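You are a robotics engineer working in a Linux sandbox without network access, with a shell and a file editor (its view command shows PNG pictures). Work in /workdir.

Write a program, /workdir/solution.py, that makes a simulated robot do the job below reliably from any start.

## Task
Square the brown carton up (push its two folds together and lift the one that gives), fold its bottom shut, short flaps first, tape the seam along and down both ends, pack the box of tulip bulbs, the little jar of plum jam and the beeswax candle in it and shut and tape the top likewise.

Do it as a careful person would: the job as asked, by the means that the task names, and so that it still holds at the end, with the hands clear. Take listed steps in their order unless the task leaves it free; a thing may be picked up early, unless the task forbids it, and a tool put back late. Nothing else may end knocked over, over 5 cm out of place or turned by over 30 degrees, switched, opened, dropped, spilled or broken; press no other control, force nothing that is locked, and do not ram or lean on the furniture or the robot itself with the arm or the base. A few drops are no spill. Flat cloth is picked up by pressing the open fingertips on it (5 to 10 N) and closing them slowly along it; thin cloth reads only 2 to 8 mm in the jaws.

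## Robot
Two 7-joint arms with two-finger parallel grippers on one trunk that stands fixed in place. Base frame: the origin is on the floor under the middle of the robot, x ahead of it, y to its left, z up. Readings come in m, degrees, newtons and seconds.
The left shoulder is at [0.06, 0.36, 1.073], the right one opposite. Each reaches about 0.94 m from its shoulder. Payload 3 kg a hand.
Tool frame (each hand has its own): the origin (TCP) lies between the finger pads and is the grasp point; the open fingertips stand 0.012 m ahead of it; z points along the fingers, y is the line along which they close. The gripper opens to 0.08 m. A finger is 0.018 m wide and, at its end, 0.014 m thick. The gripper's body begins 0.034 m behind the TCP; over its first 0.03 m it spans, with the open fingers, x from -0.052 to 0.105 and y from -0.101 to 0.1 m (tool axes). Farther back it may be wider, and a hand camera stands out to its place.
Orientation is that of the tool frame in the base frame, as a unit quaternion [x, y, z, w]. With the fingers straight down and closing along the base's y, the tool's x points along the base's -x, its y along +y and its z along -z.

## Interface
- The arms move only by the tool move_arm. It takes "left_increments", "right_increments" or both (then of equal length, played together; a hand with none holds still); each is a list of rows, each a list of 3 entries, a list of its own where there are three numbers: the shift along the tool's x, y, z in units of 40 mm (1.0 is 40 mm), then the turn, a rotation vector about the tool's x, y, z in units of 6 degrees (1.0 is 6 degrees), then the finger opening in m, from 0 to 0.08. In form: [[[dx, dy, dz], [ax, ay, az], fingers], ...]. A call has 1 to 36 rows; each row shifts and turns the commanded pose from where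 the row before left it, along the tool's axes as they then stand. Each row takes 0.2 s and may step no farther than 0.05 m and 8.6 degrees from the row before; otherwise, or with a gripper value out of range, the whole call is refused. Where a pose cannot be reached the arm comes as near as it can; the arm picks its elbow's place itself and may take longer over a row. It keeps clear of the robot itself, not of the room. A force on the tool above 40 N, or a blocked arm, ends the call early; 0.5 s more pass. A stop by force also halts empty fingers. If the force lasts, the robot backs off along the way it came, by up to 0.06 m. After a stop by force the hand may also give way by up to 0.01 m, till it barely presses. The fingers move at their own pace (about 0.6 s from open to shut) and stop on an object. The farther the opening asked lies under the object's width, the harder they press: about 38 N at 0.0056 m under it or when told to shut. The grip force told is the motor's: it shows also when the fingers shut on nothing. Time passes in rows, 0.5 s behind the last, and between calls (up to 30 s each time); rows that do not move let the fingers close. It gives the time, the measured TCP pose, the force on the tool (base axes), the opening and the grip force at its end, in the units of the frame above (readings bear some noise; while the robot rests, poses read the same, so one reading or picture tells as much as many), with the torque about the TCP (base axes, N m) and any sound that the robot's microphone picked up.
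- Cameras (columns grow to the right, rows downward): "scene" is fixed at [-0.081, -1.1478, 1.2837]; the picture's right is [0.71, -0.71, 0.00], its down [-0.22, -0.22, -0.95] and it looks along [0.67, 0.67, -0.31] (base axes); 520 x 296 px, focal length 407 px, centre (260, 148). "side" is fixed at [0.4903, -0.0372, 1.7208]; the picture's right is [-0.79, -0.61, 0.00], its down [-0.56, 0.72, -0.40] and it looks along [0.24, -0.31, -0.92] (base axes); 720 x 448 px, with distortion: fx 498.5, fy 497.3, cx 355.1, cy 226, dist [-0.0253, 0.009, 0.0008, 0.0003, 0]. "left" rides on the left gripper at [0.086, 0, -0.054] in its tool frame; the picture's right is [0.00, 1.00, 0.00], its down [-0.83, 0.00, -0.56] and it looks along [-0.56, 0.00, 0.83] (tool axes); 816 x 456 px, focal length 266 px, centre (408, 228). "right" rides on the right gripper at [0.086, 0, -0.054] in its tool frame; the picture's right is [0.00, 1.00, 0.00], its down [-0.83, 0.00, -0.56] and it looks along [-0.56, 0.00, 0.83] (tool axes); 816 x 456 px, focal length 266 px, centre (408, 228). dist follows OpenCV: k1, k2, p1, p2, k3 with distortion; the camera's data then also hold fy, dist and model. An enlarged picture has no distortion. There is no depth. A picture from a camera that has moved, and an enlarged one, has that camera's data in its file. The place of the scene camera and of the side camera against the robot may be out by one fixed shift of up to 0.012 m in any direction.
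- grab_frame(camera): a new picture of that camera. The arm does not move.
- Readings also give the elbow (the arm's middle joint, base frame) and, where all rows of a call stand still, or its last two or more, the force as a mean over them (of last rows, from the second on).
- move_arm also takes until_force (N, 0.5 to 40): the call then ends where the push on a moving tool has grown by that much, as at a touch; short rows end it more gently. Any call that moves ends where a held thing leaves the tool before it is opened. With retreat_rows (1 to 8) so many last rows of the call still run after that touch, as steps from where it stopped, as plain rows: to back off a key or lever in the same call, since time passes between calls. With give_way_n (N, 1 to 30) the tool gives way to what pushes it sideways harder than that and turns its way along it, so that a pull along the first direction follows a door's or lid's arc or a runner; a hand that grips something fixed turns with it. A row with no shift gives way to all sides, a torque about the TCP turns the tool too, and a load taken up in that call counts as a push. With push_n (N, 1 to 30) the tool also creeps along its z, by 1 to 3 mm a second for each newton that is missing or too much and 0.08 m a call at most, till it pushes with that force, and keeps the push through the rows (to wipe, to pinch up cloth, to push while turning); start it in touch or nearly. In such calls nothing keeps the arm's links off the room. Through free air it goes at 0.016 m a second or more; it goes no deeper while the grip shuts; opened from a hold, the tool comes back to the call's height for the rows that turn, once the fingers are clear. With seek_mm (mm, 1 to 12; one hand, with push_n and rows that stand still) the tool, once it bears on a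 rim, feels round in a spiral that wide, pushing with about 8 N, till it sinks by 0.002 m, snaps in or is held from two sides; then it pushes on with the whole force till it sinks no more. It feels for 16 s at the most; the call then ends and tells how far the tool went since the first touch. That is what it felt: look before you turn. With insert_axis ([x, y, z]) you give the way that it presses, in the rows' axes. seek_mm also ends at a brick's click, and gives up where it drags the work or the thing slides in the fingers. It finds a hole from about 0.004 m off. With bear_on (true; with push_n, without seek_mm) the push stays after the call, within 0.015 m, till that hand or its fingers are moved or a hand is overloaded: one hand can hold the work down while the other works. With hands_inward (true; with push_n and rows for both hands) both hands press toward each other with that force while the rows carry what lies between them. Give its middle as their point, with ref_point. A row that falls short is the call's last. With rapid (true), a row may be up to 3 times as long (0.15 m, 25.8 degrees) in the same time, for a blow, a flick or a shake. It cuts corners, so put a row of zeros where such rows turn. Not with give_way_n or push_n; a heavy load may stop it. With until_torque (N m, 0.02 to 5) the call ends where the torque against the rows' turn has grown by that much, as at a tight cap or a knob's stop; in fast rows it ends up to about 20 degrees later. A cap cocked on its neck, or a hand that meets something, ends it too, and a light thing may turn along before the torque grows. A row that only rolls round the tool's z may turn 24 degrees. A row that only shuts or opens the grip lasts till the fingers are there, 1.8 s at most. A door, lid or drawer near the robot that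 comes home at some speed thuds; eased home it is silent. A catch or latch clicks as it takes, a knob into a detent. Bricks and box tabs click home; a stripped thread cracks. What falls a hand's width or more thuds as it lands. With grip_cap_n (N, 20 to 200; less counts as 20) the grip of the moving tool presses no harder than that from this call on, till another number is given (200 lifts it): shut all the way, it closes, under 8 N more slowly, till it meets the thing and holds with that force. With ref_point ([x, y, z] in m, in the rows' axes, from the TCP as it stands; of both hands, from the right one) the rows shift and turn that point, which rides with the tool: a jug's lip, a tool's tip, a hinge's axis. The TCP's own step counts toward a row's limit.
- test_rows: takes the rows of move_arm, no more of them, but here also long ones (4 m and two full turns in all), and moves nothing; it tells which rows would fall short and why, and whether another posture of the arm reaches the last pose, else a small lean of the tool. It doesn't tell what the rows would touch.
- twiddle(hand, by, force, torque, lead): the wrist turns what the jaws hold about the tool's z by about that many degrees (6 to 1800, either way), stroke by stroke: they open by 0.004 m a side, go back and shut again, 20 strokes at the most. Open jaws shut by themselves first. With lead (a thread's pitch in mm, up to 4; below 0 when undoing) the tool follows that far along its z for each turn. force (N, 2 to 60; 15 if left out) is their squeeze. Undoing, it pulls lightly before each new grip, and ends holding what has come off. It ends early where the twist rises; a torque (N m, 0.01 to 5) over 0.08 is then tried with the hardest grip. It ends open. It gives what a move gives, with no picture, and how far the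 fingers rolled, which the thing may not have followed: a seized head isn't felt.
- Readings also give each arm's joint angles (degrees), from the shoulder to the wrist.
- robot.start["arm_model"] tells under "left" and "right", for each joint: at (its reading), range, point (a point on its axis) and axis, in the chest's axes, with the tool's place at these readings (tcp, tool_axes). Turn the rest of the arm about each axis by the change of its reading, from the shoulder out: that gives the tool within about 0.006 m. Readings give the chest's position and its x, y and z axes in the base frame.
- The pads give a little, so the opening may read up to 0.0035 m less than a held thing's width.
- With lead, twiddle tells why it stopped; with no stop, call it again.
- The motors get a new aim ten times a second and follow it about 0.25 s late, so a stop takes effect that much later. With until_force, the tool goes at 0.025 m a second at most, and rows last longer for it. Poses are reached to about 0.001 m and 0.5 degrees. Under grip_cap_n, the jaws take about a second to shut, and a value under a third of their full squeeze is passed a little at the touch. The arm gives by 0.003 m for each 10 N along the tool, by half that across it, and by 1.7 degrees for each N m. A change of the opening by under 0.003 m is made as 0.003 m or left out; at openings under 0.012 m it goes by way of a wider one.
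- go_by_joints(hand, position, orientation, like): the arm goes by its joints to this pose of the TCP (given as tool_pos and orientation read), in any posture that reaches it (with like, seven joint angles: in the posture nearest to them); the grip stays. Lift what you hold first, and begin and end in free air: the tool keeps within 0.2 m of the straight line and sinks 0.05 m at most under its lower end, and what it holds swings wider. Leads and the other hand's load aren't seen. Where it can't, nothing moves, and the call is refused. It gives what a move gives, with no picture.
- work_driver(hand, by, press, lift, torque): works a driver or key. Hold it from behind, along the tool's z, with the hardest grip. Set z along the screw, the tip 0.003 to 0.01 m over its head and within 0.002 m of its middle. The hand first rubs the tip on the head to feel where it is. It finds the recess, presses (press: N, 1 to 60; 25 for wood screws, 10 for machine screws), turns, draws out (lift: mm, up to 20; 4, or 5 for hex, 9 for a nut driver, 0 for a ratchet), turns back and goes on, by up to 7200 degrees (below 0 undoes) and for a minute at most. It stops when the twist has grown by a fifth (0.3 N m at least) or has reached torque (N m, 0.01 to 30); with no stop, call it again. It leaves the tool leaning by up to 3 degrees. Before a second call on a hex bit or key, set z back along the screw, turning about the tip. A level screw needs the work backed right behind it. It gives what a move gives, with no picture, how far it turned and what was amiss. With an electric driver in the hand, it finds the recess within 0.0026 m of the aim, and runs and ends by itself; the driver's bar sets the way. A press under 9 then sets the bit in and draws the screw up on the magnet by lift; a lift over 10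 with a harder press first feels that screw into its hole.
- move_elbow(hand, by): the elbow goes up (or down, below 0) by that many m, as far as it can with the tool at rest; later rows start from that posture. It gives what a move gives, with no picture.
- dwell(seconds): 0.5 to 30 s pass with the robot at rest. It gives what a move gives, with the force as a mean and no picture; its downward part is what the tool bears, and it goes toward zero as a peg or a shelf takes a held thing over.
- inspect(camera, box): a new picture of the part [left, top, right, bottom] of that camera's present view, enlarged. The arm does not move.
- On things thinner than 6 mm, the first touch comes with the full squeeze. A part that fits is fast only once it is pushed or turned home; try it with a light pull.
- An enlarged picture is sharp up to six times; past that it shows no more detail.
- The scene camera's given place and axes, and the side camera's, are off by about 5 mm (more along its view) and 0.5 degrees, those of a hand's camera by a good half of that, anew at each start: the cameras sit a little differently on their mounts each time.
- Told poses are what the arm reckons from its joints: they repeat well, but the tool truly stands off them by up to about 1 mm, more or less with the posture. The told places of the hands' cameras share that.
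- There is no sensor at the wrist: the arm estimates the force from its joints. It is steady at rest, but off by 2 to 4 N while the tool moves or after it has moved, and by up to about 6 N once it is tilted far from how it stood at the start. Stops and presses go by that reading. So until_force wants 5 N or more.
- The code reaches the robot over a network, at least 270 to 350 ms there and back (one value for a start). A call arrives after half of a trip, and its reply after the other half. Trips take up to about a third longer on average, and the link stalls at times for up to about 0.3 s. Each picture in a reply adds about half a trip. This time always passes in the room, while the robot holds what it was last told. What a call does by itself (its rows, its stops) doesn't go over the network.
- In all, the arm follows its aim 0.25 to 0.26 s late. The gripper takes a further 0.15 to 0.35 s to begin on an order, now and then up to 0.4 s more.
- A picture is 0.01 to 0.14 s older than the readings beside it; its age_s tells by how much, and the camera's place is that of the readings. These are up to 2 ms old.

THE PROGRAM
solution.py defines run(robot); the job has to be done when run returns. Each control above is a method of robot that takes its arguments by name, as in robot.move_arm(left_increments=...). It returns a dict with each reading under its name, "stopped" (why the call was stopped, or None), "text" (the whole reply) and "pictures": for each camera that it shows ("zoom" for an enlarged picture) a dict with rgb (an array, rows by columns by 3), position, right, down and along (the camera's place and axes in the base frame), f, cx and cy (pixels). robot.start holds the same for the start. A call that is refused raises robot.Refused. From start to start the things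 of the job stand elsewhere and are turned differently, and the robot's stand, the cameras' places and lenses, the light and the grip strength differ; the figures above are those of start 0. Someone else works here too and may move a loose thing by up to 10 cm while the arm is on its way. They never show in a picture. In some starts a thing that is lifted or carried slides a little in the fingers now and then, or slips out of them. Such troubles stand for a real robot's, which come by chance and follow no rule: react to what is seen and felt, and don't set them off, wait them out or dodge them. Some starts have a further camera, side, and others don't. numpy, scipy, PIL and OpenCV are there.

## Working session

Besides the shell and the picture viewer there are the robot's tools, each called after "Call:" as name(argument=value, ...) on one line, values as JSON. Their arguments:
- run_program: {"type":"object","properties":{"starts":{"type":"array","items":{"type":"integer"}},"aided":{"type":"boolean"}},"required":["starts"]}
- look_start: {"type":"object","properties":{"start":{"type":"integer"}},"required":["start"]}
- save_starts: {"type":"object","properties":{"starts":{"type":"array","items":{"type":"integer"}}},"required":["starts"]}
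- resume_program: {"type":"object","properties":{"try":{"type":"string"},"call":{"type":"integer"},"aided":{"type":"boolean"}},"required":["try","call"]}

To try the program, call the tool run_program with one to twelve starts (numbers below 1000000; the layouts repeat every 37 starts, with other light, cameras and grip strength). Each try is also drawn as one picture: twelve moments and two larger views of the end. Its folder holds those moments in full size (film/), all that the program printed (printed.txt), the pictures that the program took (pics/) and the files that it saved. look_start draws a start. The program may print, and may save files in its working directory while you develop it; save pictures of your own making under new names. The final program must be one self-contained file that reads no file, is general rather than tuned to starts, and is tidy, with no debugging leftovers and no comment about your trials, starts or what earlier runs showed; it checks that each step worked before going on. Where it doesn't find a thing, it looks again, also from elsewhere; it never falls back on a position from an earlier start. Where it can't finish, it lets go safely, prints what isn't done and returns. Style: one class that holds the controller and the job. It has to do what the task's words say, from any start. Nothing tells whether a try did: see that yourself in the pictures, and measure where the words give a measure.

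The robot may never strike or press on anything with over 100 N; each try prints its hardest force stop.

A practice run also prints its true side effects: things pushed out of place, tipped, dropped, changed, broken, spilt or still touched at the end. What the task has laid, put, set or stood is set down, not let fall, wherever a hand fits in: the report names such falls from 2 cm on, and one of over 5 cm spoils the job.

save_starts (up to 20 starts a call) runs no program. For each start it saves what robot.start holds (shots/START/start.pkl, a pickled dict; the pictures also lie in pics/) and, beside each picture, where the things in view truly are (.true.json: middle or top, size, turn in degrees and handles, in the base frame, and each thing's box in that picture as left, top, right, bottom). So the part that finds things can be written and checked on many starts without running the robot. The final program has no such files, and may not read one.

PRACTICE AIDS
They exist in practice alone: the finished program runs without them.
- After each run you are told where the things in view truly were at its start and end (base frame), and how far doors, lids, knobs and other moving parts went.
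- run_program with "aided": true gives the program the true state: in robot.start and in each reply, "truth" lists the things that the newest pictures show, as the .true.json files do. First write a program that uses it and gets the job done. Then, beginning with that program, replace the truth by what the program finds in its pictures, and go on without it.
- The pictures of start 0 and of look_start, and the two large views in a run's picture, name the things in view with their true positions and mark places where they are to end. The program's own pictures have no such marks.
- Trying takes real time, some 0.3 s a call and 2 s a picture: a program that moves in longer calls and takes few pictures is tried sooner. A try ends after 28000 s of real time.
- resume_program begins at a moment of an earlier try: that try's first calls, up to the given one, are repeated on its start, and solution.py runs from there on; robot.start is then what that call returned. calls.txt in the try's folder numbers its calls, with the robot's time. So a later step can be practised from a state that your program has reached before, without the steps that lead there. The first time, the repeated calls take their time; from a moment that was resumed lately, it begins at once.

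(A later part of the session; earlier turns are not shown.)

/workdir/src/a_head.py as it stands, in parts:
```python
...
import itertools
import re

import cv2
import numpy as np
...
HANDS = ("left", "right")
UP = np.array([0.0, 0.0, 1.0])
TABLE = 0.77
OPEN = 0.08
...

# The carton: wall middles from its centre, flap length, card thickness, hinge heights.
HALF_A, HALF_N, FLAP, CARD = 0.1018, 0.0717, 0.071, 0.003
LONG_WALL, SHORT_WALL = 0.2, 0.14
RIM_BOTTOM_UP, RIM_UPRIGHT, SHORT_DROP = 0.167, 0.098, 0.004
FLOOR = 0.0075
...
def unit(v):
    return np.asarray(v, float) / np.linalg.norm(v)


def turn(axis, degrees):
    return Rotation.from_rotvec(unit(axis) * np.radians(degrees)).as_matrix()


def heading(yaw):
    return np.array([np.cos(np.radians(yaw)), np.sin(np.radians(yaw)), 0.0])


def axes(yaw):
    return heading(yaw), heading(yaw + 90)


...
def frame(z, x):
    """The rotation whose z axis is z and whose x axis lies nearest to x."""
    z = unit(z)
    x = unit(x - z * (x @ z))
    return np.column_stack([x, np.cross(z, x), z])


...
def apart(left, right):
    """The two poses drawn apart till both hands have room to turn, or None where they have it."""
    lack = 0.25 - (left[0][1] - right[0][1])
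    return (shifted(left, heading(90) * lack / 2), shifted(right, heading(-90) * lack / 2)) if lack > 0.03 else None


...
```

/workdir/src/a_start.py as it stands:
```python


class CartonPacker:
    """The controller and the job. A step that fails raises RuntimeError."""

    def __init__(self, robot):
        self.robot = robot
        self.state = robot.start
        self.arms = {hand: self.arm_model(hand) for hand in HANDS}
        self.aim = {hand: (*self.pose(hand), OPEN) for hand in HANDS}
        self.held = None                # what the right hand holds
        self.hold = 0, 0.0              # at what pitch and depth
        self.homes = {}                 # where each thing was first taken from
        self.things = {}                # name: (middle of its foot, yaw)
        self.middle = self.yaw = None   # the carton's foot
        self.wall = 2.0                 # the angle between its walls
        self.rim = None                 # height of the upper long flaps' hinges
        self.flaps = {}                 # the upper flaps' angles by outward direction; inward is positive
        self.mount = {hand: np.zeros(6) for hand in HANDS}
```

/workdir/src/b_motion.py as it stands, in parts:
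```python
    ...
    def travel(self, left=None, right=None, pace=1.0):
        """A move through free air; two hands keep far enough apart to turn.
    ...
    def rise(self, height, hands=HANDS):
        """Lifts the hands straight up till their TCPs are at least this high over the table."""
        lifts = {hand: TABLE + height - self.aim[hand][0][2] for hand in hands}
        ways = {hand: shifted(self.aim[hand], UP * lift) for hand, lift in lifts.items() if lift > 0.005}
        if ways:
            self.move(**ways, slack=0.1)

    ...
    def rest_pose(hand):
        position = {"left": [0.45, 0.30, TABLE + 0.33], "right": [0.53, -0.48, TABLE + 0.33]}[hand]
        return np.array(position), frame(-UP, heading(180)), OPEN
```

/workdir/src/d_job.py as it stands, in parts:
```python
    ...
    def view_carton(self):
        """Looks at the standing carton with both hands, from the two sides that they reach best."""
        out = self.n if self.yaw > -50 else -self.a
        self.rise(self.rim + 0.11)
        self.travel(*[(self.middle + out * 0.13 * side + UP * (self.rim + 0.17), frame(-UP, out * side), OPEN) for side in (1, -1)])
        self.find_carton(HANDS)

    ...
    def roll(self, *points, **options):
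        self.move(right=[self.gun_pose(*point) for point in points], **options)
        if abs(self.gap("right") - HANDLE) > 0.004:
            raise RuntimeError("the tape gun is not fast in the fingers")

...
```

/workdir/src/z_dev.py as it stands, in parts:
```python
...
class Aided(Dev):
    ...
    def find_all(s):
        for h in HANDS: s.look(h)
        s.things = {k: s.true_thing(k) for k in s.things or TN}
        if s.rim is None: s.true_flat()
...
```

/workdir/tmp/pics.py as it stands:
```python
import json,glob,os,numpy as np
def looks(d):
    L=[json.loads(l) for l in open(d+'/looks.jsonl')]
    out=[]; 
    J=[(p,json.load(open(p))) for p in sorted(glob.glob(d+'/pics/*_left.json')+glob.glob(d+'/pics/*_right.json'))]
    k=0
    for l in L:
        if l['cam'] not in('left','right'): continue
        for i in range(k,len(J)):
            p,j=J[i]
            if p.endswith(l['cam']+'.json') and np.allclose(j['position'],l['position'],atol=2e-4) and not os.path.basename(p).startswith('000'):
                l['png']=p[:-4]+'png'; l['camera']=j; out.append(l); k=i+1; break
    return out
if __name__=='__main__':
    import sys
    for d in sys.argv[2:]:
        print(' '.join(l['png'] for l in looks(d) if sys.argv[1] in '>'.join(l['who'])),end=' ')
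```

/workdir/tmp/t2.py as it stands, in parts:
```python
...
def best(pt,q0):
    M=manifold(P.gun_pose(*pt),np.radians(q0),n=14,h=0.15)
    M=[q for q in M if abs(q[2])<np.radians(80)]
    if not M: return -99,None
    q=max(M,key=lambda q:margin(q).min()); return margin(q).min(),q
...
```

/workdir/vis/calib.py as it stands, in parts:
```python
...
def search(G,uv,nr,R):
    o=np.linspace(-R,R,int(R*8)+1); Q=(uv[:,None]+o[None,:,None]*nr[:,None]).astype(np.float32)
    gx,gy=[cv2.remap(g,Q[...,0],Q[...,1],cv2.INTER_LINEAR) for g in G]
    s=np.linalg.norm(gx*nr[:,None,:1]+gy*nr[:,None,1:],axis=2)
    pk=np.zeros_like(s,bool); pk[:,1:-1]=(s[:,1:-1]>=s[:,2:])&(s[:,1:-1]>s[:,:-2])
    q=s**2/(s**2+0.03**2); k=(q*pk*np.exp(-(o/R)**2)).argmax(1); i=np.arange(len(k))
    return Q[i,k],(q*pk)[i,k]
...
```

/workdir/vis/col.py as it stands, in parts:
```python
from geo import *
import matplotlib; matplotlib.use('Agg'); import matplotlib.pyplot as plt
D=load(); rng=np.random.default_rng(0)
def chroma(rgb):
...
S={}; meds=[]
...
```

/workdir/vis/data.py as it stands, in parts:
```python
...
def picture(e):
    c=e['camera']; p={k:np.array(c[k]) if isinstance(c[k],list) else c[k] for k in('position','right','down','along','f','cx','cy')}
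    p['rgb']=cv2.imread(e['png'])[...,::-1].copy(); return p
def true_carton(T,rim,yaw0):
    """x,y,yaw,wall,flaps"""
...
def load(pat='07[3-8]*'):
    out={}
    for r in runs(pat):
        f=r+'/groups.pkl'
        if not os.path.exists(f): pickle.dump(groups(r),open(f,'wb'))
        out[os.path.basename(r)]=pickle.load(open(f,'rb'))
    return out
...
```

View /workdir/tmp/m.png

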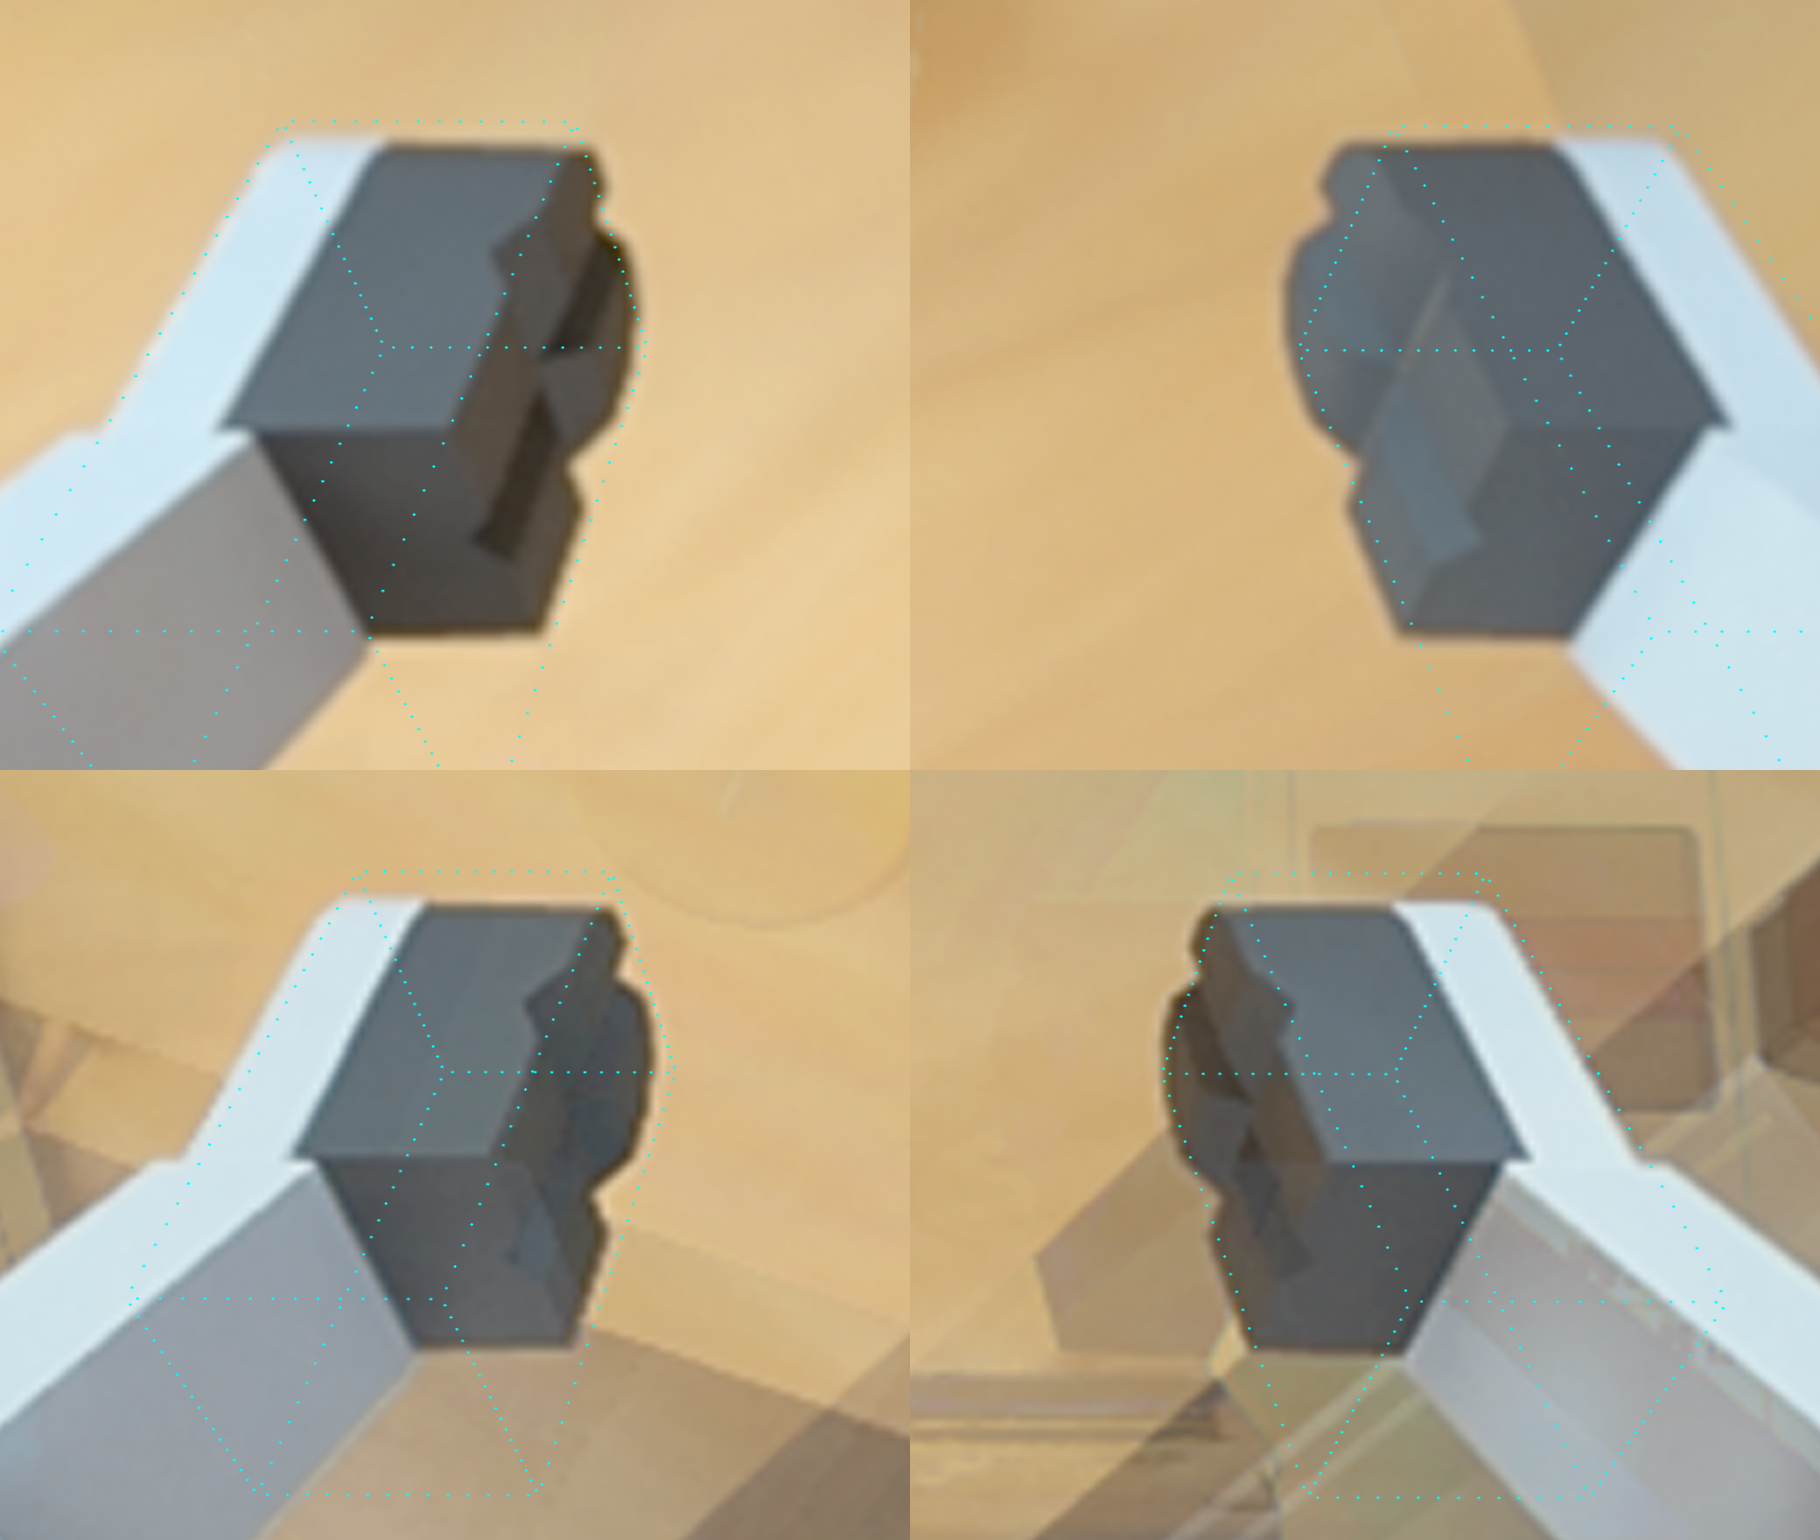

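```bash
cd /workdir/vis && python3 - <<'E'
s=open('col.py').read()
s=s.replace("import matplotlib; matplotlib.use('Agg'); import matplotlib.pyplot as plt\n","")
i=s.index("fig,ax=")
s=s[:i]+'''
im=np.full((600,1300,3),255,np.uint8)
cols={'table':(0,140,255),'beeswax candle':(0,200,200),'little jar of plum jam':(160,0,160),'box of tulip bulbs':(0,160,0),'teal tape gun':(200,150,0),'brown carton':(0,0,0)}
X=lambda u:(u*250+450); Y=lambda v:(330-v*250); X2=lambda l:(l*200+1150)
for t in np.arange(-2,2.1,.5):
    for x in (X(t),X2(t)): 
        if (x<680)==(x==X(t)): cv2.line(im,(int(x),0),(int(x),600),(220,220,220)); cv2.putText(im,'%.1f'%t,(int(x),595),0,.4,(0,0,0))
    cv2.line(im,(0,int(Y(t))),(1300,int(Y(t))),(220,220,220)); cv2.putText(im,'%.1f'%t,(0,int(Y(t))),0,.4,(0,0,0))
for k in cols:
    v=np.vstack(S[k])
    for x in (X(v[:,0]),X2(v[:,2])): im[np.clip(Y(v[:,1]),0,599).astype(int),np.clip(x,0,1299).astype(int)]=cols[k]
    print(k,np.round(np.percentile(v,[5,25,50,75,95],axis=0).T,2).tolist())
cv2.imwrite('/workdir/tmp/m.png',im)
print(np.round(np.percentile(meds,[0,10,50,90,100],axis=0),2))
'''
open('col.py','w').write(s)
E
python3 col.py
```

```text
table [[-0.07, -0.01, 0.01, 0.04, 0.08], [-0.08, -0.02, 0.02, 0.06, 0.13], [-0.23, -0.07, -0.01, 0.03, 0.09]]
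beeswax candle [[-0.1, -0.02, 0.03, 0.06, 0.19], [0.16, 0.44, 0.51, 0.56, 0.66], [-0.86, -0.35, -0.23, -0.18, -0.09]]
little jar of plum jam [[-0.21, -0.02, 0.07, 0.12, 0.29], [-0.46, -0.2, 0.16, 0.35, 0.56], [-1.18, -0.83, -0.54, -0.28, 0.34]]
box of tulip bulbs [[-0.87, -0.78, -0.6, -0.31, 0.04], [-0.33, -0.03, 0.09, 0.21, 0.33], [-1.03, -0.71, -0.57, -0.25, 0.15]]
teal tape gun [[-1.15, -0.98, -0.88, -0.67, -0.54], [-0.53, -0.47, -0.42, -0.28, -0.17], [-1.0, -0.73, -0.54, -0.45, -0.31]]
brown carton [[-0.03, -0.02, 0.0, 0.02, 0.04], [-0.16, -0.14, -0.11, -0.08, -0.04], [-0.39, -0.33, -0.3, -0.27, -0.23]]
[[0.09 0.32 4.72]
 [0.17 0.38 4.89]
 [0.22 0.45 5.03]
 [0.27 0.52 5.15]
 [0.3  0.56 5.22]]
```

View /workdir/tmp/m.png

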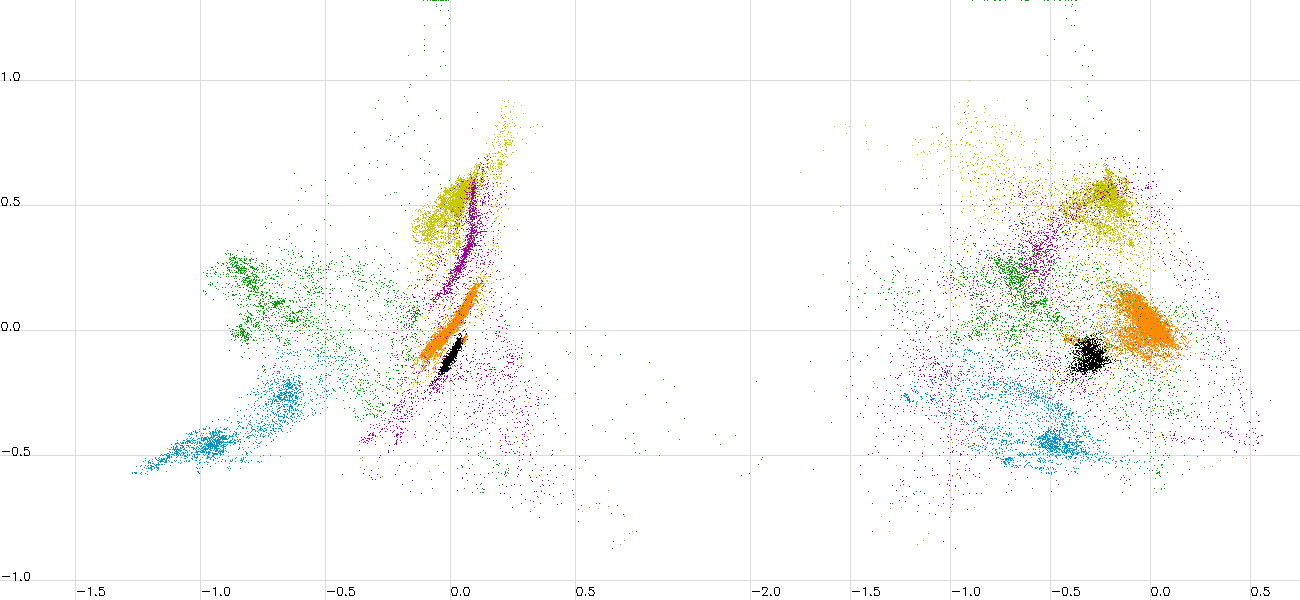

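```bash
cd /workdir && cat > src/a_sight.py <<'E'


# A box is its middle and three half axes. A figure is a function of some values, the first three of
# them x, y and yaw, and of the eye's place; it gives a thing's edges as lines, and the boxes that hide them.
BOX_EDGES = np.array([[np.roll([end, u, v], axis) for end in (-1, 1)] for axis in range(3) for u in (-1, 1) for v in (-1, 1)])
OPPONENTS = np.array([[1, -1, 0], [0, 1, -1], [1 / 3, 1 / 3, 1 / 3]], np.float32).T
FAINT = 0.02                        # the slope of an edge that just counts


def box_lines(boxes):
    return (boxes[:, None, None, 0] + np.einsum("eci,bij->becj", BOX_EDGES, boxes[:, 1:])).reshape(-1, 2, 3)


def drum_lines(middle, half_axis, radius, eye):
    """The outline of a cylinder: its nearer end, and its flanks with the arc between them."""
    half_axis = half_axis * np.sign(half_axis @ (eye - middle))
    side = unit(np.cross(half_axis, eye - middle))
    front = unit(np.cross(side, half_axis))
    flank = np.arccos(min(1.0, radius / (front @ (eye - middle))))
    near, far = [middle + half_axis * end + radius * (np.outer(np.cos(angles), front) + np.outer(np.sin(angles), side))
                 for end, angles in ((1, np.linspace(-np.pi, np.pi, 29)), (-1, np.linspace(-flank, flank, 13)))]
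    rest = np.vstack([far[0] + 2 * half_axis, far, far[-1] + 2 * half_axis])
    return np.vstack([np.stack([way[:-1], way[1:]], axis=1) for way in (near, rest)])


def make_view(picture, eye, hidden):
    """A picture made ready for fitting. `hidden` lists point sets whose hulls block the sight."""
    view = SimpleNamespace(eye=eye, axes=np.column_stack([picture[key] for key in ("right", "down", "along")]),
                           f=picture["f"], centre=np.array([picture["cx"], picture["cy"]]) - 0.5)
    free = np.pad(np.ones(np.subtract(picture["rgb"].shape[:2], (32, 4)), np.float32), ((2, 30), (2, 2)))
    for points in hidden:
        cv2.fillConvexPoly(free, cv2.convexHull(project(view, points).astype(np.int32)), 0.0)
    view.free = free
    view.tints = np.log(cv2.GaussianBlur(picture["rgb"].astype(np.float32), (0, 0), 0.8) + 15) @ OPPONENTS
    view.slopes = dx, dy = [cv2.Sobel(view.tints, -1, x, 1 - x, scale=1 / 8) * free[..., None] for x in (1, 0)]
    # Edges by their doubled direction: so clutter cancels out, and they can be blurred.
    edges = np.dstack([(dy * dy - dx * dx).sum(2), -2 * (dx * dy).sum(2)]) / ((dx * dx + dy * dy).sum(2, keepdims=True) + FAINT ** 2)
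    blurred = [cv2.GaussianBlur(edges, (0, 0), sigma) for sigma in (0.5, 3, 10)]
    view.fine, view.coarse = [(layer - blurred[2]) * free[..., None] for layer in blurred[:2]]
    return view


def project(view, points):
    local = (points - view.eye) @ view.axes
    return np.clip(local[..., :2] / np.maximum(local[..., 2:], 1e-4) * view.f + view.centre, -5000, 5000)


def sample(image, pixels):
    column, row = np.moveaxis((pixels + 0.5).astype(int), -1, 0)
    return image[np.clip(row, 0, image.shape[0] - 1), np.clip(column, 0, image.shape[1] - 1)]


def in_sight(eye, points, boxes):
    inverse, size = np.linalg.inv(boxes[:, 1:]), 1 - 0.0002 / np.linalg.norm(boxes[:, None, 1:], axis=3)
    start, ray = (points - boxes[:, None, 0]) @ inverse, (eye - points) @ inverse + 1e-12
    first, second = (-size - start) / ray, (size - start) / ray
    return ~(np.maximum(np.minimum(first, second).max(2), 0) < np.maximum(first, second).min(2)).any(0)


def cut(lines, pieces):
    """The ends of the pieces (line numbers, where along them) of these lines."""
    index, parts = pieces
    return lines[index, :1] + parts[..., None] * (lines[index, 1:] - lines[index, :1])


def seen_pieces(eye, lines, boxes, spacing=0.005):
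    """Divides the lines into short pieces and keeps those that no box hides."""
    counts = (np.linalg.norm(lines[:, 1] - lines[:, 0], axis=1) / spacing + 0.4).astype(int)
    index = np.repeat(np.arange(len(lines)), counts)
    parts = ((np.arange(len(index)) - np.repeat(np.cumsum(counts) - counts, counts))[:, None] + [0, 1]) / counts[index, None]
    keep = in_sight(eye, cut(lines, (index, parts)).mean(1), boxes)
    return index[keep], parts[keep]


def support(view, edges, ends):
    """How many pixels of the pieces lie on like edges, and how many are in view."""
    pixels = project(view, ends)
    middle, (dx, dy) = pixels.mean(-2), np.moveaxis(pixels[..., 1, :] - pixels[..., 0, :], -1, 0)
    found, length = sample(edges, middle), np.hypot(dx, dy) + 1e-6
    return np.array([((found[..., 0] * (dx * dx - dy * dy) + found[..., 1] * 2 * dx * dy) / length).sum(-1),
                     (sample(view.free, middle) * length).sum(-1)])


def outline(view, figure, values, spacing=0.005):
    lines, boxes = figure(values, view.eye)
    return cut(lines, seen_pieces(view.eye, lines, boxes, spacing))


def rating(views, figure, values):
    return sum(support(view, view.fine, outline(view, figure, values)) for view in views)


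def peaks(places, scores, count, distance):
    """The best few of the places (x, y, yaw) that lie apart."""
    found = []
    for _ in range(count):
        found.append(places[scores.argmax()])
        scores = np.where(np.linalg.norm((places - found[-1]) * [1, 1, 0.002], axis=1) < distance, -np.inf, scores)
    return found


def slide(views, figure, values, reach, twists, count, step=0.006):
    """The few places round that of `values` where the figure fits best."""
    offsets = np.arange(-(reach // step), reach // step + 1) * step
    shifts = np.array([(x, y, 0) for x in offsets for y in offsets if np.hypot(x, y) <= reach])
    pivot, scores = np.r_[values[:2], 0], 0
    for view in views:
        ends = outline(view, figure, values, 0.012 if reach > 0.03 else 0.005) - pivot
        scores += np.array([support(view, view.coarse, ends @ turn(UP, twist).T + pivot + shifts[:, None, None])[0] for twist in twists])
    places = np.array([shifts + UP * twist for twist in twists]).reshape(-1, 3) + values[:3]
    return [np.r_[place, values[3:]] for place in peaks(places, scores.ravel(), count, 2.5 * step)]


def nearest_edges(view, pixels, reach):
    """For pieces given by their ends' pixels: their normals, and the place and weight of the edges beside them."""
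    run = pixels[:, 1] - pixels[:, 0]
    normals = run[:, ::-1] * [1, -1] / (np.linalg.norm(run, axis=1, keepdims=True) + 1e-6)
    offsets = np.arange(-reach, reach + 0.1, 0.25)
    probes = (pixels.mean(1)[:, None] + offsets[:, None] * normals[:, None]).astype(np.float32)
    dx, dy = [cv2.remap(slope, probes, None, cv2.INTER_LINEAR) for slope in view.slopes]
    power = ((dx * normals[:, None, :1] + dy * normals[:, None, 1:]) ** 2).sum(2)
    crest = (power >= np.roll(power, 1, 1)) & (power > np.roll(power, -1, 1)) & (np.abs(offsets) < reach)
    weights = crest * power / (power + 2 * FAINT ** 2) * np.exp(-(offsets / reach) ** 2)
    return normals, probes[np.arange(len(probes)), weights.argmax(1)], weights.max(1)


def snap(views, figure, values, leeway, reaches=(7, 4, 2.5, 2)):
    """Draws the figure onto the edges next to it; each value may stray by about its leeway."""
    start = values
    for reach in reaches:
        marks = []
        for view in views:
            lines, boxes = figure(values, view.eye)
            pieces = seen_pieces(view.eye, lines, boxes)
            if len(pieces[0]):
                marks.append((view, pieces, *nearest_edges(view, project(view, cut(lines, pieces)), reach)))

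        def misfit(trial):
            return np.concatenate([(trial - start) / leeway] + [
                weights * ((project(view, cut(figure(trial, view.eye)[0], pieces).mean(1)) - targets) * normals).sum(1)
                for view, pieces, normals, targets, weights in marks])

        values = least_squares(misfit, values, loss="cauchy", f_scale=reach / 3, x_scale=leeway, max_nfev=3).x
    return values


def carton_boxes(values, rim):
    """The upper flaps, the walls and the lower flaps. Values: x, y, yaw, wall angle and, standing, flap angles."""
    (a, n), swing, centre = axes(values[2]), np.radians(values[3]), np.r_[values[:2], TABLE]
    if rim is None:
        across, axis, folds = a * np.cos(swing) + UP * np.sin(swing), n, np.zeros((4, 1))
        centre += UP * CARD + (across - a) * SHORT_WALL / 2
    else:
        across, axis, folds = heading(values[2] + values[3]), UP, np.radians(values[4:])[:, None]
        centre += UP * (rim - WALL_HEIGHT / 2)
    spans = np.array([a * (HALF_A - CARD / 2), across * (HALF_N - CARD / 2)])
    offsets, widths = np.vstack([spans, -spans]), spans[[1, 0, 1, 0]]
    along = widths / np.linalg.norm(widths, axis=1, keepdims=True)
    out = offsets - along * (offsets * along).sum(1, keepdims=True)
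    out /= np.linalg.norm(out, axis=1, keepdims=True)
    middles, heights = centre + offsets + out * CARD / 2, np.outer(WALL_HEIGHT / 2 - np.tile([SHORT_DROP, 0], 2), axis)
    upper, lower = [[middles + heights * end + way * FLAP / 2, widths - along * SLOT, way * FLAP / 2, face * CARD / 2] for end, way, face in (
        (1, axis * np.cos(folds) - out * np.sin(folds), out * np.cos(folds) + axis * np.sin(folds)), (-1, np.tile(-axis, (4, 1)), out))]
    boxes = np.hstack([upper, [middles, widths, heights, out * CARD / 2], lower]).swapaxes(0, 1)
    return boxes[:8] if rim == RIM_UPRIGHT else boxes
E
python3 - <<'E'
s=open('/workdir/src/a_head.py').read()
s=s.replace("import re\n","import re\nfrom types import SimpleNamespace\n")
s=s.replace("LONG_WALL, SHORT_WALL = 0.2, 0.14\n","LONG_WALL, SHORT_WALL, WALL_HEIGHT, SLOT = 0.2, 0.14, 0.096, 0.0034\n")
open('/workdir/src/a_head.py','w').write(s)
E
cat > vis/off.py <<'E'
"""offline harness: the solution's own vision on recorded looks"""
from data import *
import re,time,types
from scipy.spatial.transform import Rotation
src=''.join(open(f).read() for f in sorted(glob.glob('/workdir/src/[a-y]_*.py')))
S=types.ModuleType('S'); exec(compile(src,'src','exec'),S.__dict__)
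al=np.array([-0.562,0,0.827]); al/=np.linalg.norm(al); rt=np.array([0,1.,0]); A0=np.column_stack([rt,np.cross(al,rt),al]); CAM=np.array([0.086,0,-0.0543])
np.set_printoptions(suppress=True,precision=1,linewidth=200)
def attach(run,G):
    """tool pose and gap of each look"""
    last={}; at={}
    for l in open('/workdir/runs/%s/log.txt'%run):
        m=re.match(r'#(\d+)',l)
        if not m: continue
        for h,p,g in re.findall(r'\|([LR]) p\(([^)]*)\) F\([^)]*\) g([-\d.]+)',l): last[h]=(np.array(p.split(),float)/1000,float(g)/1000)
        at[int(m.group(1))]=dict(last)
    for g in G:
        for e in g:
            c=e['camera']; Rt=Rotation.from_matrix(np.column_stack([c[k] for k in('right','down','along')])@A0.T).as_matrix()
            p,gap=at[e['n']].get(e['cam'][0].upper(),(None,0.08)); q=c['position']-Rt@CAM
            if e['tool'][0] is not None: p,gap,Rt=np.array(e['tool'][0]),e['tool'][2],Rotation.from_quat(e['tool'][1]).as_matrix()
            e['lag']=0 if p is None else np.linalg.norm(p-q)
            e['pose']=(q if p is None or e['lag']>0.004 else p,Rt); e['gap']=gap
class Off(S.CartonPacker):
    def __init__(s): s.mount={h:CAM.copy() for h in S.HANDS}; s.held=None; s.things={}; s.shapes=dict(S.SHAPES); s.rim=None; s.robot=s; s.middle=None; s.wall=2.; s.flaps={}
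    def use(s,g):
        s.g={e['cam']:e for e in g}; e=g[0]; s.rim=e['rim']; s.held=e['held']; s.flaps={int(k):v for k,v in e['flaps'].items()}
        s.middle=None if e['middle'] is None else np.array(e['middle']); s.yaw=e['yaw']; s.wall=e['wall'] or 2.; s.things={k:(np.array(v[0]),v[1]) for k,v in e['things'].items()}
    def grab_frame(s,camera): return {'pictures':{camera:picture(s.g[camera])}}
    def pose(s,h): return s.g[h]['pose']
    def gap(s,h): return s.g[h]['gap']
def draw(e,view,ends,z=1,col=(0,255,255),im=None):
    if im is None: im=cv2.resize(picture(e)['rgb'],None,fx=z,fy=z,interpolation=cv2.INTER_CUBIC)
    for u in S.project(view,ends.mean(1)):
        if np.abs(u).max()<2000: cv2.circle(im,tuple(np.round(((u+.5)*z-.5)*16).astype(int)),10,col,-1,cv2.LINE_AA,4)
    return im
def dataset(pat='07[6-8]*'):
    D=load(pat)
    for r,G in D.items(): attach(r,G)
    return D
E
cd vis && python3 - <<'E'
from off import *
D=dataset(); lag=np.array([e['lag'] for G in D.values() for g in G for e in g]); print(len(lag),np.percentile(lag,[50,90,99,100])*1000)
print([(e['run'][-12:],e['n'],round(e['lag']*1000)) for G in D.values() for g in G for e in g if e['lag']>0.003])
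E
```

```text
1068 [1.  1.8 2.4 2.9]
[]
```

```bash
cd /workdir && python3 - <<'E'
s=open('src/a_sight.py').read()
s=s.replace('''def seen_pieces(eye, lines, boxes, spacing=0.005):
    """Divides the lines into short pieces and keeps those that no box hides."""
    counts = (np.linalg.norm(lines[:, 1] - lines[:, 0], axis=1) / spacing + 0.4).astype(int)
''','''def seen_pieces(eye, lines, boxes, spacing=0.02):
    """Divides the lines into pieces that span `spacing` radians, and keeps those that no box hides."""
    counts = np.ceil(np.linalg.norm(lines[:, 1] - lines[:, 0], axis=1) / np.linalg.norm(lines.mean(1) - eye, axis=1) / spacing).astype(int)
''')
s=s.replace('''def outline(view, figure, values, spacing=0.005):''','''def outline(view, figure, values, spacing=0.02):''')
s=s.replace('''0.012 if reach > 0.03 else 0.005''','''0.05 if reach > 0.03 else 0.02''')
s=s.replace('''def peaks(''','''def scan(views, figure, values, index, options, part=slice(None)):
    """The values with the best of the options at this index, judged by a part of the figure's lines."""
    def score(trial):
        lines, boxes = figure(trial, None)
        return sum(support(view, view.coarse, cut(lines[part], seen_pieces(view.eye, lines[part], boxes, 0.04)))[0] for view in views)

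    trials = np.tile(values, (len(options), 1))
    trials[:, index] = options
    return max(trials, key=lambda trial: score(trial) - 0.1 * abs(trial[index] - values[index]))


def peaks(''')
s+='''

def finger_hull(side, gap):
    """Points round one finger, in the tool frame."""
    return np.array([(x, side * (gap / 2 + y), z) for x in (-0.012, 0.012)
                     for y, z in ((-0.003, 0.014), (0.017, 0.014), (-0.003, -0.01), (0.034, -0.025), (0.003, -0.036), (0.034, -0.036))])
'''
open('src/a_sight.py','w').write(s)
s=open('src/a_head.py').read()
s=s.replace('''
# The carton: wall''','''# The outline of an open finger's black pad, as the hand's camera sees it; tool frame.
PAD = np.array([(7.6, 39, 10.8), (7.6, 49.7, 10.8), (7.6, 49.7, -5.5), (7.6, 47.1, -5.5),
                (-7.6, 47.1, -5.5), (-7.6, 39, -5.5), (-7.6, 39, 0.5)]) / 1000

# The carton: wall''')
open('src/a_head.py','w').write(s)
s=open('src/a_start.py').read()
s=s.replace('''{hand: np.zeros(6) for hand in HANDS}''','''{hand: (self.state["pictures"][hand]["position"] - self.pose(hand)[0]) @ self.pose(hand)[1] for hand in HANDS}''')
open('src/a_start.py','w').write(s)
E
cat > src/c_vision.py <<'E'

    # ---------------------------------------------------------------- looking

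    def look(self, hand, fingers=False):
        """A view from the hand's camera, without its fingers and what they hold unless these are asked for."""
        position, rotation = self.pose(hand)
        hidden = [] if fingers else [finger_hull(side, self.gap(hand)) for side in (-1, 1)]
        if hand == "right" and self.held:
            hidden.append(np.array(list(itertools.product((-0.04, 0.04), (-0.027, 0.027), (-0.01, 0.05)))))
        return make_view(self.robot.grab_frame(camera=hand)["pictures"][hand], position + rotation @ self.mount[hand],
                         [position + points @ rotation.T for points in hidden])

    def calibrate(self, hand):
        """Finds how the camera sits on the hand from where it sees the open fingers' pads."""
        view, (position, rotation) = self.look(hand, fingers=True), self.pose(hand)
        pads = position + np.vstack([np.stack([way[:-1], way[1:]], axis=1) for way in (PAD, PAD * [1, -1, 1])]) @ rotation.T

        def figure(shift, eye):
            return pads + shift, np.zeros((0, 4, 3))

        shifts = np.mgrid[-9:10, -9:10, -14:15].reshape(3, -1).T / 1000 @ view.axes.T
        scores = support(view, view.fine, outline(view, figure, np.zeros(3)) + shifts[:, None, None])[0]
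        shift = snap([view], figure, shifts[scores.argmax()], np.full(3, 0.003), (3, 2, 2))
        self.mount[hand] = self.mount[hand] - shift @ rotation
        found, length = rating([view], figure, shift)
        return found / length

    def carton_figure(self, values, eye):
        boxes = carton_boxes(values, self.rim)
        return box_lines(boxes), boxes

    def fit_carton(self, views, guesses):
        """The best fit of the carton from these first guesses, and the share of its edges that are there."""
        def refined(values):
            if self.rim is None:
                values = scan(views, self.carton_figure, values, 3, np.arange(2, 110, 3))
            for flap in range(4 if self.rim else 0):
                values = scan(views, self.carton_figure, values, 4 + flap, np.arange(-126, 91, 4), slice(12 * flap, 12 * flap + 12))
            return snap(views, self.carton_figure, values, np.array([0.003, 0.003, 2, 2, 8, 8, 8, 8])[:len(values)])

        fits = [(rating(views, self.carton_figure, values), values) for values in map(refined, guesses)]
        (found, length), values = max(fits, key=lambda fit: fit[0][0])
        return values, found / (length + 1), fits

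    def survey(self):
        rotation = frame(-UP, heading(180))
        self.rise(0.3)
        self.travel((np.array([0.55, -0.03, TABLE + 0.33]), rotation, OPEN), (np.array([0.55, -0.52, TABLE + 0.33]), rotation, OPEN))
        self.find_all()
        self.travel(left=self.rest_pose("left"))

    def look_round(self):
        self.survey()
        if self.rim:
            self.view_carton()
E
cd vis && cat > t_cal.py <<'E'
from off import *
D=dataset(); out={}
for run,G in D.items():
    if G[0][0]['who'][0]!='find_all': continue
    gs=[G[0]]+[g for g in G if len(g)==2 and g[0]['rim'] and min(e['gap'] for e in g)>0.079 and not g[0]['held']][:8:2]
    for h in S.HANDS:
        r=[]
        for g in gs:
            o=Off(); o.use(g); q=o.calibrate(h); r.append(np.r_[(o.mount[h]-CAM)*1000,q*10])
        r=np.array(r); out[run,h]=CAM+np.median(r,0)[:3]/1000
        print(run,h,np.median(r,0),'dev',np.abs(r-np.median(r,0))[:,:3].max(1),'q',r[:,3])
pickle.dump(out,open('mounts.pkl','wb'))
E
time python3 t_cal.py
```

```text
076_start0 left [2.  3.3 1.6 6.4] dev [0.  0.3 0.  0.1 0.5] q [7.4 6.4 6.9 5.7 6.2]
076_start0 right [ 2.7 -0.7 -2.1  6.6] dev [0.1 0.  0.1 0.1 0.2] q [6.8 6.6 6.3 7.2 6.6]
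076_start2 left [-0.5 -0.3  2.4  6.7] dev [0.1 0.1 0.1 0.2 0.2] q [7.2 6.7 6.6 6.  7.1]
076_start2 right [-5.7 -2.4  2.7  6.6] dev [0.1 0.1 0.7 0.2 0.2] q [7.5 6.8 5.5 6.3 6.6]
076_start26 left [-4.2  2.   2.6  6.5] dev [0.1 0.1 0.1 0.1 0.1] q [7.1 6.6 6.5 5.8 5.8]
076_start26 right [3.1 2.2 2.1 6.7] dev [0.1 0.1 0.1 0.2 0.1] q [6.9 6.7 6.6 6.3 6.7]
076_start3 left [ 3.5  4.2 -1.7  6.9] dev [0.4 0.1 0.  0.5 0. ] q [6.9 6.9 6.9 6.4 6.5]
076_start3 right [ 3.   1.2 -0.8  6.6] dev [0.  0.  0.  0.3 0.3] q [7.  6.4 6.6 6.4 6.9]
076_start4 left [-1.7 -3.9  6.1  6.5] dev [0.] q [6.5]
076_start4 right [ 0.2  1.1 -0.9  7.5] dev [0.] q [7.5]
076_start5 left [-0.3 -2.4  3.8  6.8] dev [0.  0.  0.  0.2] q [7.3 6.9 6.7 6.5]
076_start5 right [-5.1 -3.5  4.6  6.5] dev [0.  0.  0.1 0.1] q [7.1 6.3 6.3 6.7]
077_start4 left [-1.9 -4.1  6.2  6.4] dev [0.2 0.3 0.  0.1 0.1] q [6.5 6.6 6.2 6.1 6.4]
077_start4 right [ 0.1  1.1 -0.9  6.6] dev [0.1 0.1 0.1 0.  0.1] q [7.2 6.7 6.6 6.  6.6]
077_start5 left [-0.2 -2.4  3.7  7. ] dev [0.2 0.  0.1 0.1 0.1] q [7.2 7.  7.1 6.3 6. ]
077_start5 right [-5.1 -3.5  4.6  6.7] dev [0.  0.1 0.5 0.1 0. ] q [7.1 6.1 6.2 6.7 6.8]
077_start6 left [ 0.3 -1.   5.8  6.8] dev [0.1 0.3 0.3 0.  0.1] q [6.9 6.8 6.9 5.9 6.4]
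077_start6 right [ 0.3 -0.4  2.8  6.6] dev [0.1 0.  0.  0.1 0. ] q [6.9 6.5 6.4 6.9 6.6]
077_start8 left [-0.3  0.9  2.8  7.8] dev [0.] q [7.8]
077_start8 right [ 0.9  0.6 -4.6  7.3] dev [0.] q [7.3]
077_start9 left [-1.6 -1.3  5.2  6.3] dev [0.1 0.1 1.  0.1 0.4] q [7.2 6.4 5.9 6.3 6. ]
077_start9 right [-1.7 -1.6  0.9  6.6] dev [0.1 0.  0.  0.  0. ] q [7.1 6.6 6.6 6.2 6.7]
078_start10 left [0.5 1.  0.  6.9] dev [0.1 0.3 0.3 0.  0. ] q [7.5 6.9 7.  6.2 6.8]
078_start10 right [-0.4 -2.6  2.   6.7] dev [0.  0.3 0.3 0.1 0.1] q [7.1 6.7 6.9 6.7 6.4]
078_start11 left [ 2.6  0.9 -0.2  7. ] dev [0.1 0.2 0.1 0.2 0. ] q [7.4 7.1 7.  6.4 6.8]
078_start11 right [-5.4 -0.2  5.7  6.3] dev [0.2 0.  0.2 0.1 0.3] q [7.  6.3 6.  6.1 6.6]
078_start5 left [-0.2 -2.4  3.7  6.7] dev [0.2 0.  0.  0.2 0.2] q [7.1 6.7 6.9 6.5 6.7]
078_start5 right [-5.2 -3.5  4.7  6.4] dev [0.2 0.  0.2 0.  0. ] q [7.1 5.8 6.4 6.5 6.1]
078_start8 left [-0.4  0.9  2.8  6.7] dev [0.1 0.1 0.1 0.1 0.1] q [7.8 6.8 6.6 6.  6.7]
078_start8 right [ 0.9  0.7 -4.6  7.1] dev [0.1 0.3 0.3 0.1 0.2] q [7.3 7.1 7.1 6.6 6.7]
real	0m24.699s
user	0m22.926s
sys	0m1.887s
```

```bash
cd /workdir/vis && sed -i 's/np.mgrid\[-9:10, -9:10, -14:15\]/np.mgrid[-12:13, -12:13, -16:17]/' ../src/c_vision.py && cat > t_box.py <<'E'
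from off import *
import multiprocessing as mp
cv2.setNumThreads(1)
D=dataset(); M=pickle.load(open('mounts.pkl','rb'))
def phase(run,n):
    """the call before the look"""
    L=open('/workdir/runs/%s/log.txt'%run).read().split('\n'); st=''; prev=''
    for l in L:
        if l.startswith('=== stage'): st=l.split()[2]
        m=re.match(r'#(\d+) t\S+ (\S+)',l)
        if m:
            if int(m.group(1))==n: return st
def one(a):
    run,i=a; g=D[run][i]; o=Off(); o.use(g); o.mount={h:M[run,h] for h in S.HANDS}; e=g[0]
    tr=true_carton(e['Tnow'],e['rim'],e['yaw'])
    if tr is None: tr=true_carton(e['T'],e['rim'],e['yaw']); stale=True
    else: stale=False
    t0=time.time(); views=[o.look(x['cam']) for x in g]
    guess=np.r_[o.middle[:2],o.yaw,o.wall,[o.flaps[k] for k in(0,90,180,270)] if o.rim else []]
    if o.rim: guess[3]=90
    v,q,fits=o.fit_carton(views,[guess]+S.slide(views,o.carton_figure,guess,0.11,np.arange(-24,25,3),2,0.008))
    f,l=S.rating(views,o.carton_figure,tr)
    return dict(run=run,i=i,n=e['n'],stage=phase(run,e['n']),cams=''.join(x['cam'][0] for x in g),guess=guess,tr=tr,v=v,q=q,qt=f/(l+1),len=l,fits=fits,t=time.time()-t0,stale=stale,rim=e['rim'])
if __name__=='__main__':
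    jobs=[(r,i) for r,G in D.items() if re.search(sys.argv[1],r) for i,g in enumerate(G) if g[0]['who'][0]=='true_carton']
    R=mp.Pool(2).map(one,jobs,4); pickle.dump(R,open('box.pkl','wb'))
    for r in R:
        k=np.r_[1000,1000,np.ones(len(r['v'])-2)]; e=(r['v']-r['tr'])*k
        bad=np.abs(e[:2]).max()>2.5 or abs(e[2])>1.5 or abs(e[3])>3 or np.abs(e[4:]).max(initial=0)>6
        if bad or len(sys.argv)>2: print(r['run'],r['n'],'s'+r['stage'],r['cams'],'err',e,'q %.2f qt %.2f len %d'%(r['q'],r['qt'],r['len']),'prior',((r['guess']-r['tr'])*k).round().astype(int),'stale'*r['stale'])
    print(len(R),'time',np.mean([r['t'] for r in R]))
E
export OMP_NUM_THREADS=1 OPENBLAS_NUM_THREADS=1; time python3 t_box.py 078_start5 all
```

```text
078_start5 38 s2 r err [ 4.6 -0.6 -0.5  0.9] q 0.28 qt 0.13 len 3465 prior [-1  0  0  0] 
078_start5 44 s2 r err [ 3.6  0.3 -0.5  0.8] q 0.30 qt 0.27 len 2748 prior [-3 10  0  0] 
078_start5 46 s2 lr err [0.2 0.1 0.1 0.7] q 0.33 qt 0.31 len 6377 prior [-1  0  0  0] 
078_start5 53 s2 r err [ 2.3 -0.3  0.   1. ] q 0.35 qt 0.30 len 2847 prior [0 2 0 0] 
078_start5 55 s2 lr err [ 0.5 -0.4  0.3  0.4] q 0.37 qt 0.35 len 4303 prior [0 0 0 0] 
078_start5 64 s2 r err [ 0.6 -1.3  0.2  0.7] q 0.39 qt 0.36 len 2538 prior [-1  2  0  1] 
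078_start5 77 s2 lr err [-0.9 -0.1 -0.3  0.3] q 0.37 qt 0.37 len 5125 prior [-1  4  0 -3] 
078_start5 80 s3 lr err [ 0.   0.1  0.  -0.1] q 0.37 qt 0.38 len 5862 prior [-1  0  0  0] 
078_start5 91 s3 lr err [ 0.4 -0.8  0.1 -0.5  1.7  0.6 -0.7 -0.5] q 0.37 qt 0.38 len 7758 prior [-2 -1  0  0  0  0  0  0] 
078_start5 94 s4 lr err [ 1.2 -0.5  0.  -0.1 -0.5 -0.6 -1.  -2.8] q 0.30 qt 0.27 len 11816 prior [0 0 0 0 0 0 0 0] 
078_start5 101 s4 lr err [ 0.  -0.7  0.  -0.8 -1.5 -0.7 -1.5 -0.9] q 0.40 qt 0.39 len 6567 prior [ 0 -3  0  1 -6  0 -1  0] 
078_start5 105 s5 r err [ 1.4 -1.3  0.  -0.1  0.5 -0.7  7.5 -3. ] q 0.35 qt 0.27 len 5461 prior [0 0 0 1 0 0 0 0] 
078_start5 112 s5 lr err [-0.3 -0.5 -0.6  0.7 -0.2 -0.7 -0.1  0.6] q 0.47 qt 0.46 len 5792 prior [-2  0  0  3  0  0  0  0] 
078_start5 116 s6 lr err [-0.3 -1.2 -0.5  0.2  0.1  0.1 -0.7  3. ] q 0.41 qt 0.38 len 7499 prior [0 0 0 3 0 0 0 0] 
078_start5 130 s6 lr err [  0.6  -0.2   0.1   0.3 -72.7  -2.  -72.2   0.4] q 0.38 qt 0.45 len 4546 prior [ 10  -2  -1   2   0  -6  -1 -13] 
078_start5 144 s7 l err [  0.8  -0.5   0.2  -0.2   1.2   0.4 -67.5   0.4] q 0.42 qt 0.52 len 3372 prior [0 0 0 2 0 0 0 0] 
078_start5 196 s7 lr err [ -0.1   0.1   0.1   0.3 -66.6 -16.9 -65.2 -18.4] q 0.37 qt 0.37 len 4633 prior [ 0  2 -1  2  0  0  0  0] 
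078_start5 204 s8 lr err [   7.     6.5    0.8    1.7   -8.5   -3.1 -183.3   -3.3] q 0.21 qt 0.31 len 4501 prior [0 0 0 2 0 0 0 0] stale
078_start5 215 s8 lr err [ 0.2 -0.5 -0.4  0.3  0.1 -1.1  0.2  0.4] q 0.43 qt 0.42 len 5765 prior [ 0 -1  0 -3  0 -1  0 -1] 
078_start5 219 s9 lr err [-0.5 -1.3 -0.  -0.5 -1.2 -0.4 -0.4  2.5] q 0.29 qt 0.24 len 8868 prior [ 0  0  0 -3  0  0  0  0] 
078_start5 228 s9 lr err [ 0.7 -0.2 -0.4 -0.4  1.8  9.1 -1.1  1.6] q 0.43 qt 0.45 len 7366 prior [ 0 -1  0 -3  0  1  0  3] 
078_start5 236 s9 lr err [-0.2 -1.  -0.2  0.2  1.1  0.3  4.9  1.5] q 0.56 qt 0.54 len 5819 prior [ 0 -3 -2 -2  4  0  2  0] 
078_start5 249 s10 lr err [ 1.2  0.1 -0.4  0.6  6.3 41.7  7.6 -0.3] q 0.50 qt 0.48 len 5085 prior [ 0  0 -1 -2  0  0  0  0] 
078_start5 258 s10 lr err [-0.   0.2 -0.4  0.3  1.4  0.6  3.2  1.2] q 0.56 qt 0.54 len 5831 prior [-1 -1 -1 -2  0  0  0  0] 
078_start5 272 s11 lr err [-0.5 -1.5 -0.1 -0.4 -1.5 -0.9  1.  -0.6] q 0.54 qt 0.41 len 5110 prior [ 0  0  0 -2  0  0  0  0] 
078_start5 282 s11 lr err [ 0.4 -1.2 -0.3 -0.  -0.  -0.2  1.8 -0.1] q 0.57 qt 0.54 len 5821 prior [ 0  0  0 -2  0  0  0  0] 
078_start5 295 s12 lr err [ 0.3  0.3 -0.3 -0.2  2.3 -1.1 -0.5 -0. ] q 0.55 qt 0.53 len 5083 prior [ 0  0  0 -2  0  0  0  0] 
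078_start5 304 s12 lr err [ 0.1 -1.  -0.4  0.3  0.7  0.1  2.2  0.8] q 0.56 qt 0.53 len 5810 prior [ 0  0  0 -2  0  0  0  0] 
078_start5 308 s13 lr err [ 0.7 -0.5 -0.1  0.  -1.1 -1.  -0.9 -1. ] q 0.56 qt 0.55 len 3688 prior [ 0  0  0 -2  0  0  0  0] 
078_start5 316 s13 lr err [-0.1 -0.7 -0.1  0.1  0.7 -0.5 -0.1 -0.8] q 0.57 qt 0.56 len 5599 prior [-1 -1  0 -2  3  0  7  0] 
078_start5 319 s14 lr err [-0.5 -1.  -0.3  0.9  0.7 -0.4  0.3  2.4] q 0.55 qt 0.46 len 5736 prior [ 0  0  0 -2  0  0  0  0] 
078_start5 333 s14 lr err [  0.6  -0.5  -0.5   0.8 -76.6   0.6 -64.   -0.3] q 0.41 qt 0.50 len 4106 prior [ 1  0  0 -3  0  4  0 -3] 
078_start5 347 s15 l err [  0.9  -0.2  -0.5  -0.2   1.2  -0.8 -66.7   0.3] q 0.42 qt 0.53 len 3060 prior [ 0  0  0 -3  0  0  0  0] 
078_start5 403 s15 lr err [ -0.1  -0.5  -1.1   0.4 -67.  -16.9 -67.6 -65.1] q 0.33 qt 0.40 len 4044 prior [-1  0  0 -3  0  0  0  0] 
34 time 1.8131518714568193
real	0m32.879s
user	1m0.115s
sys	0m1.618s
```

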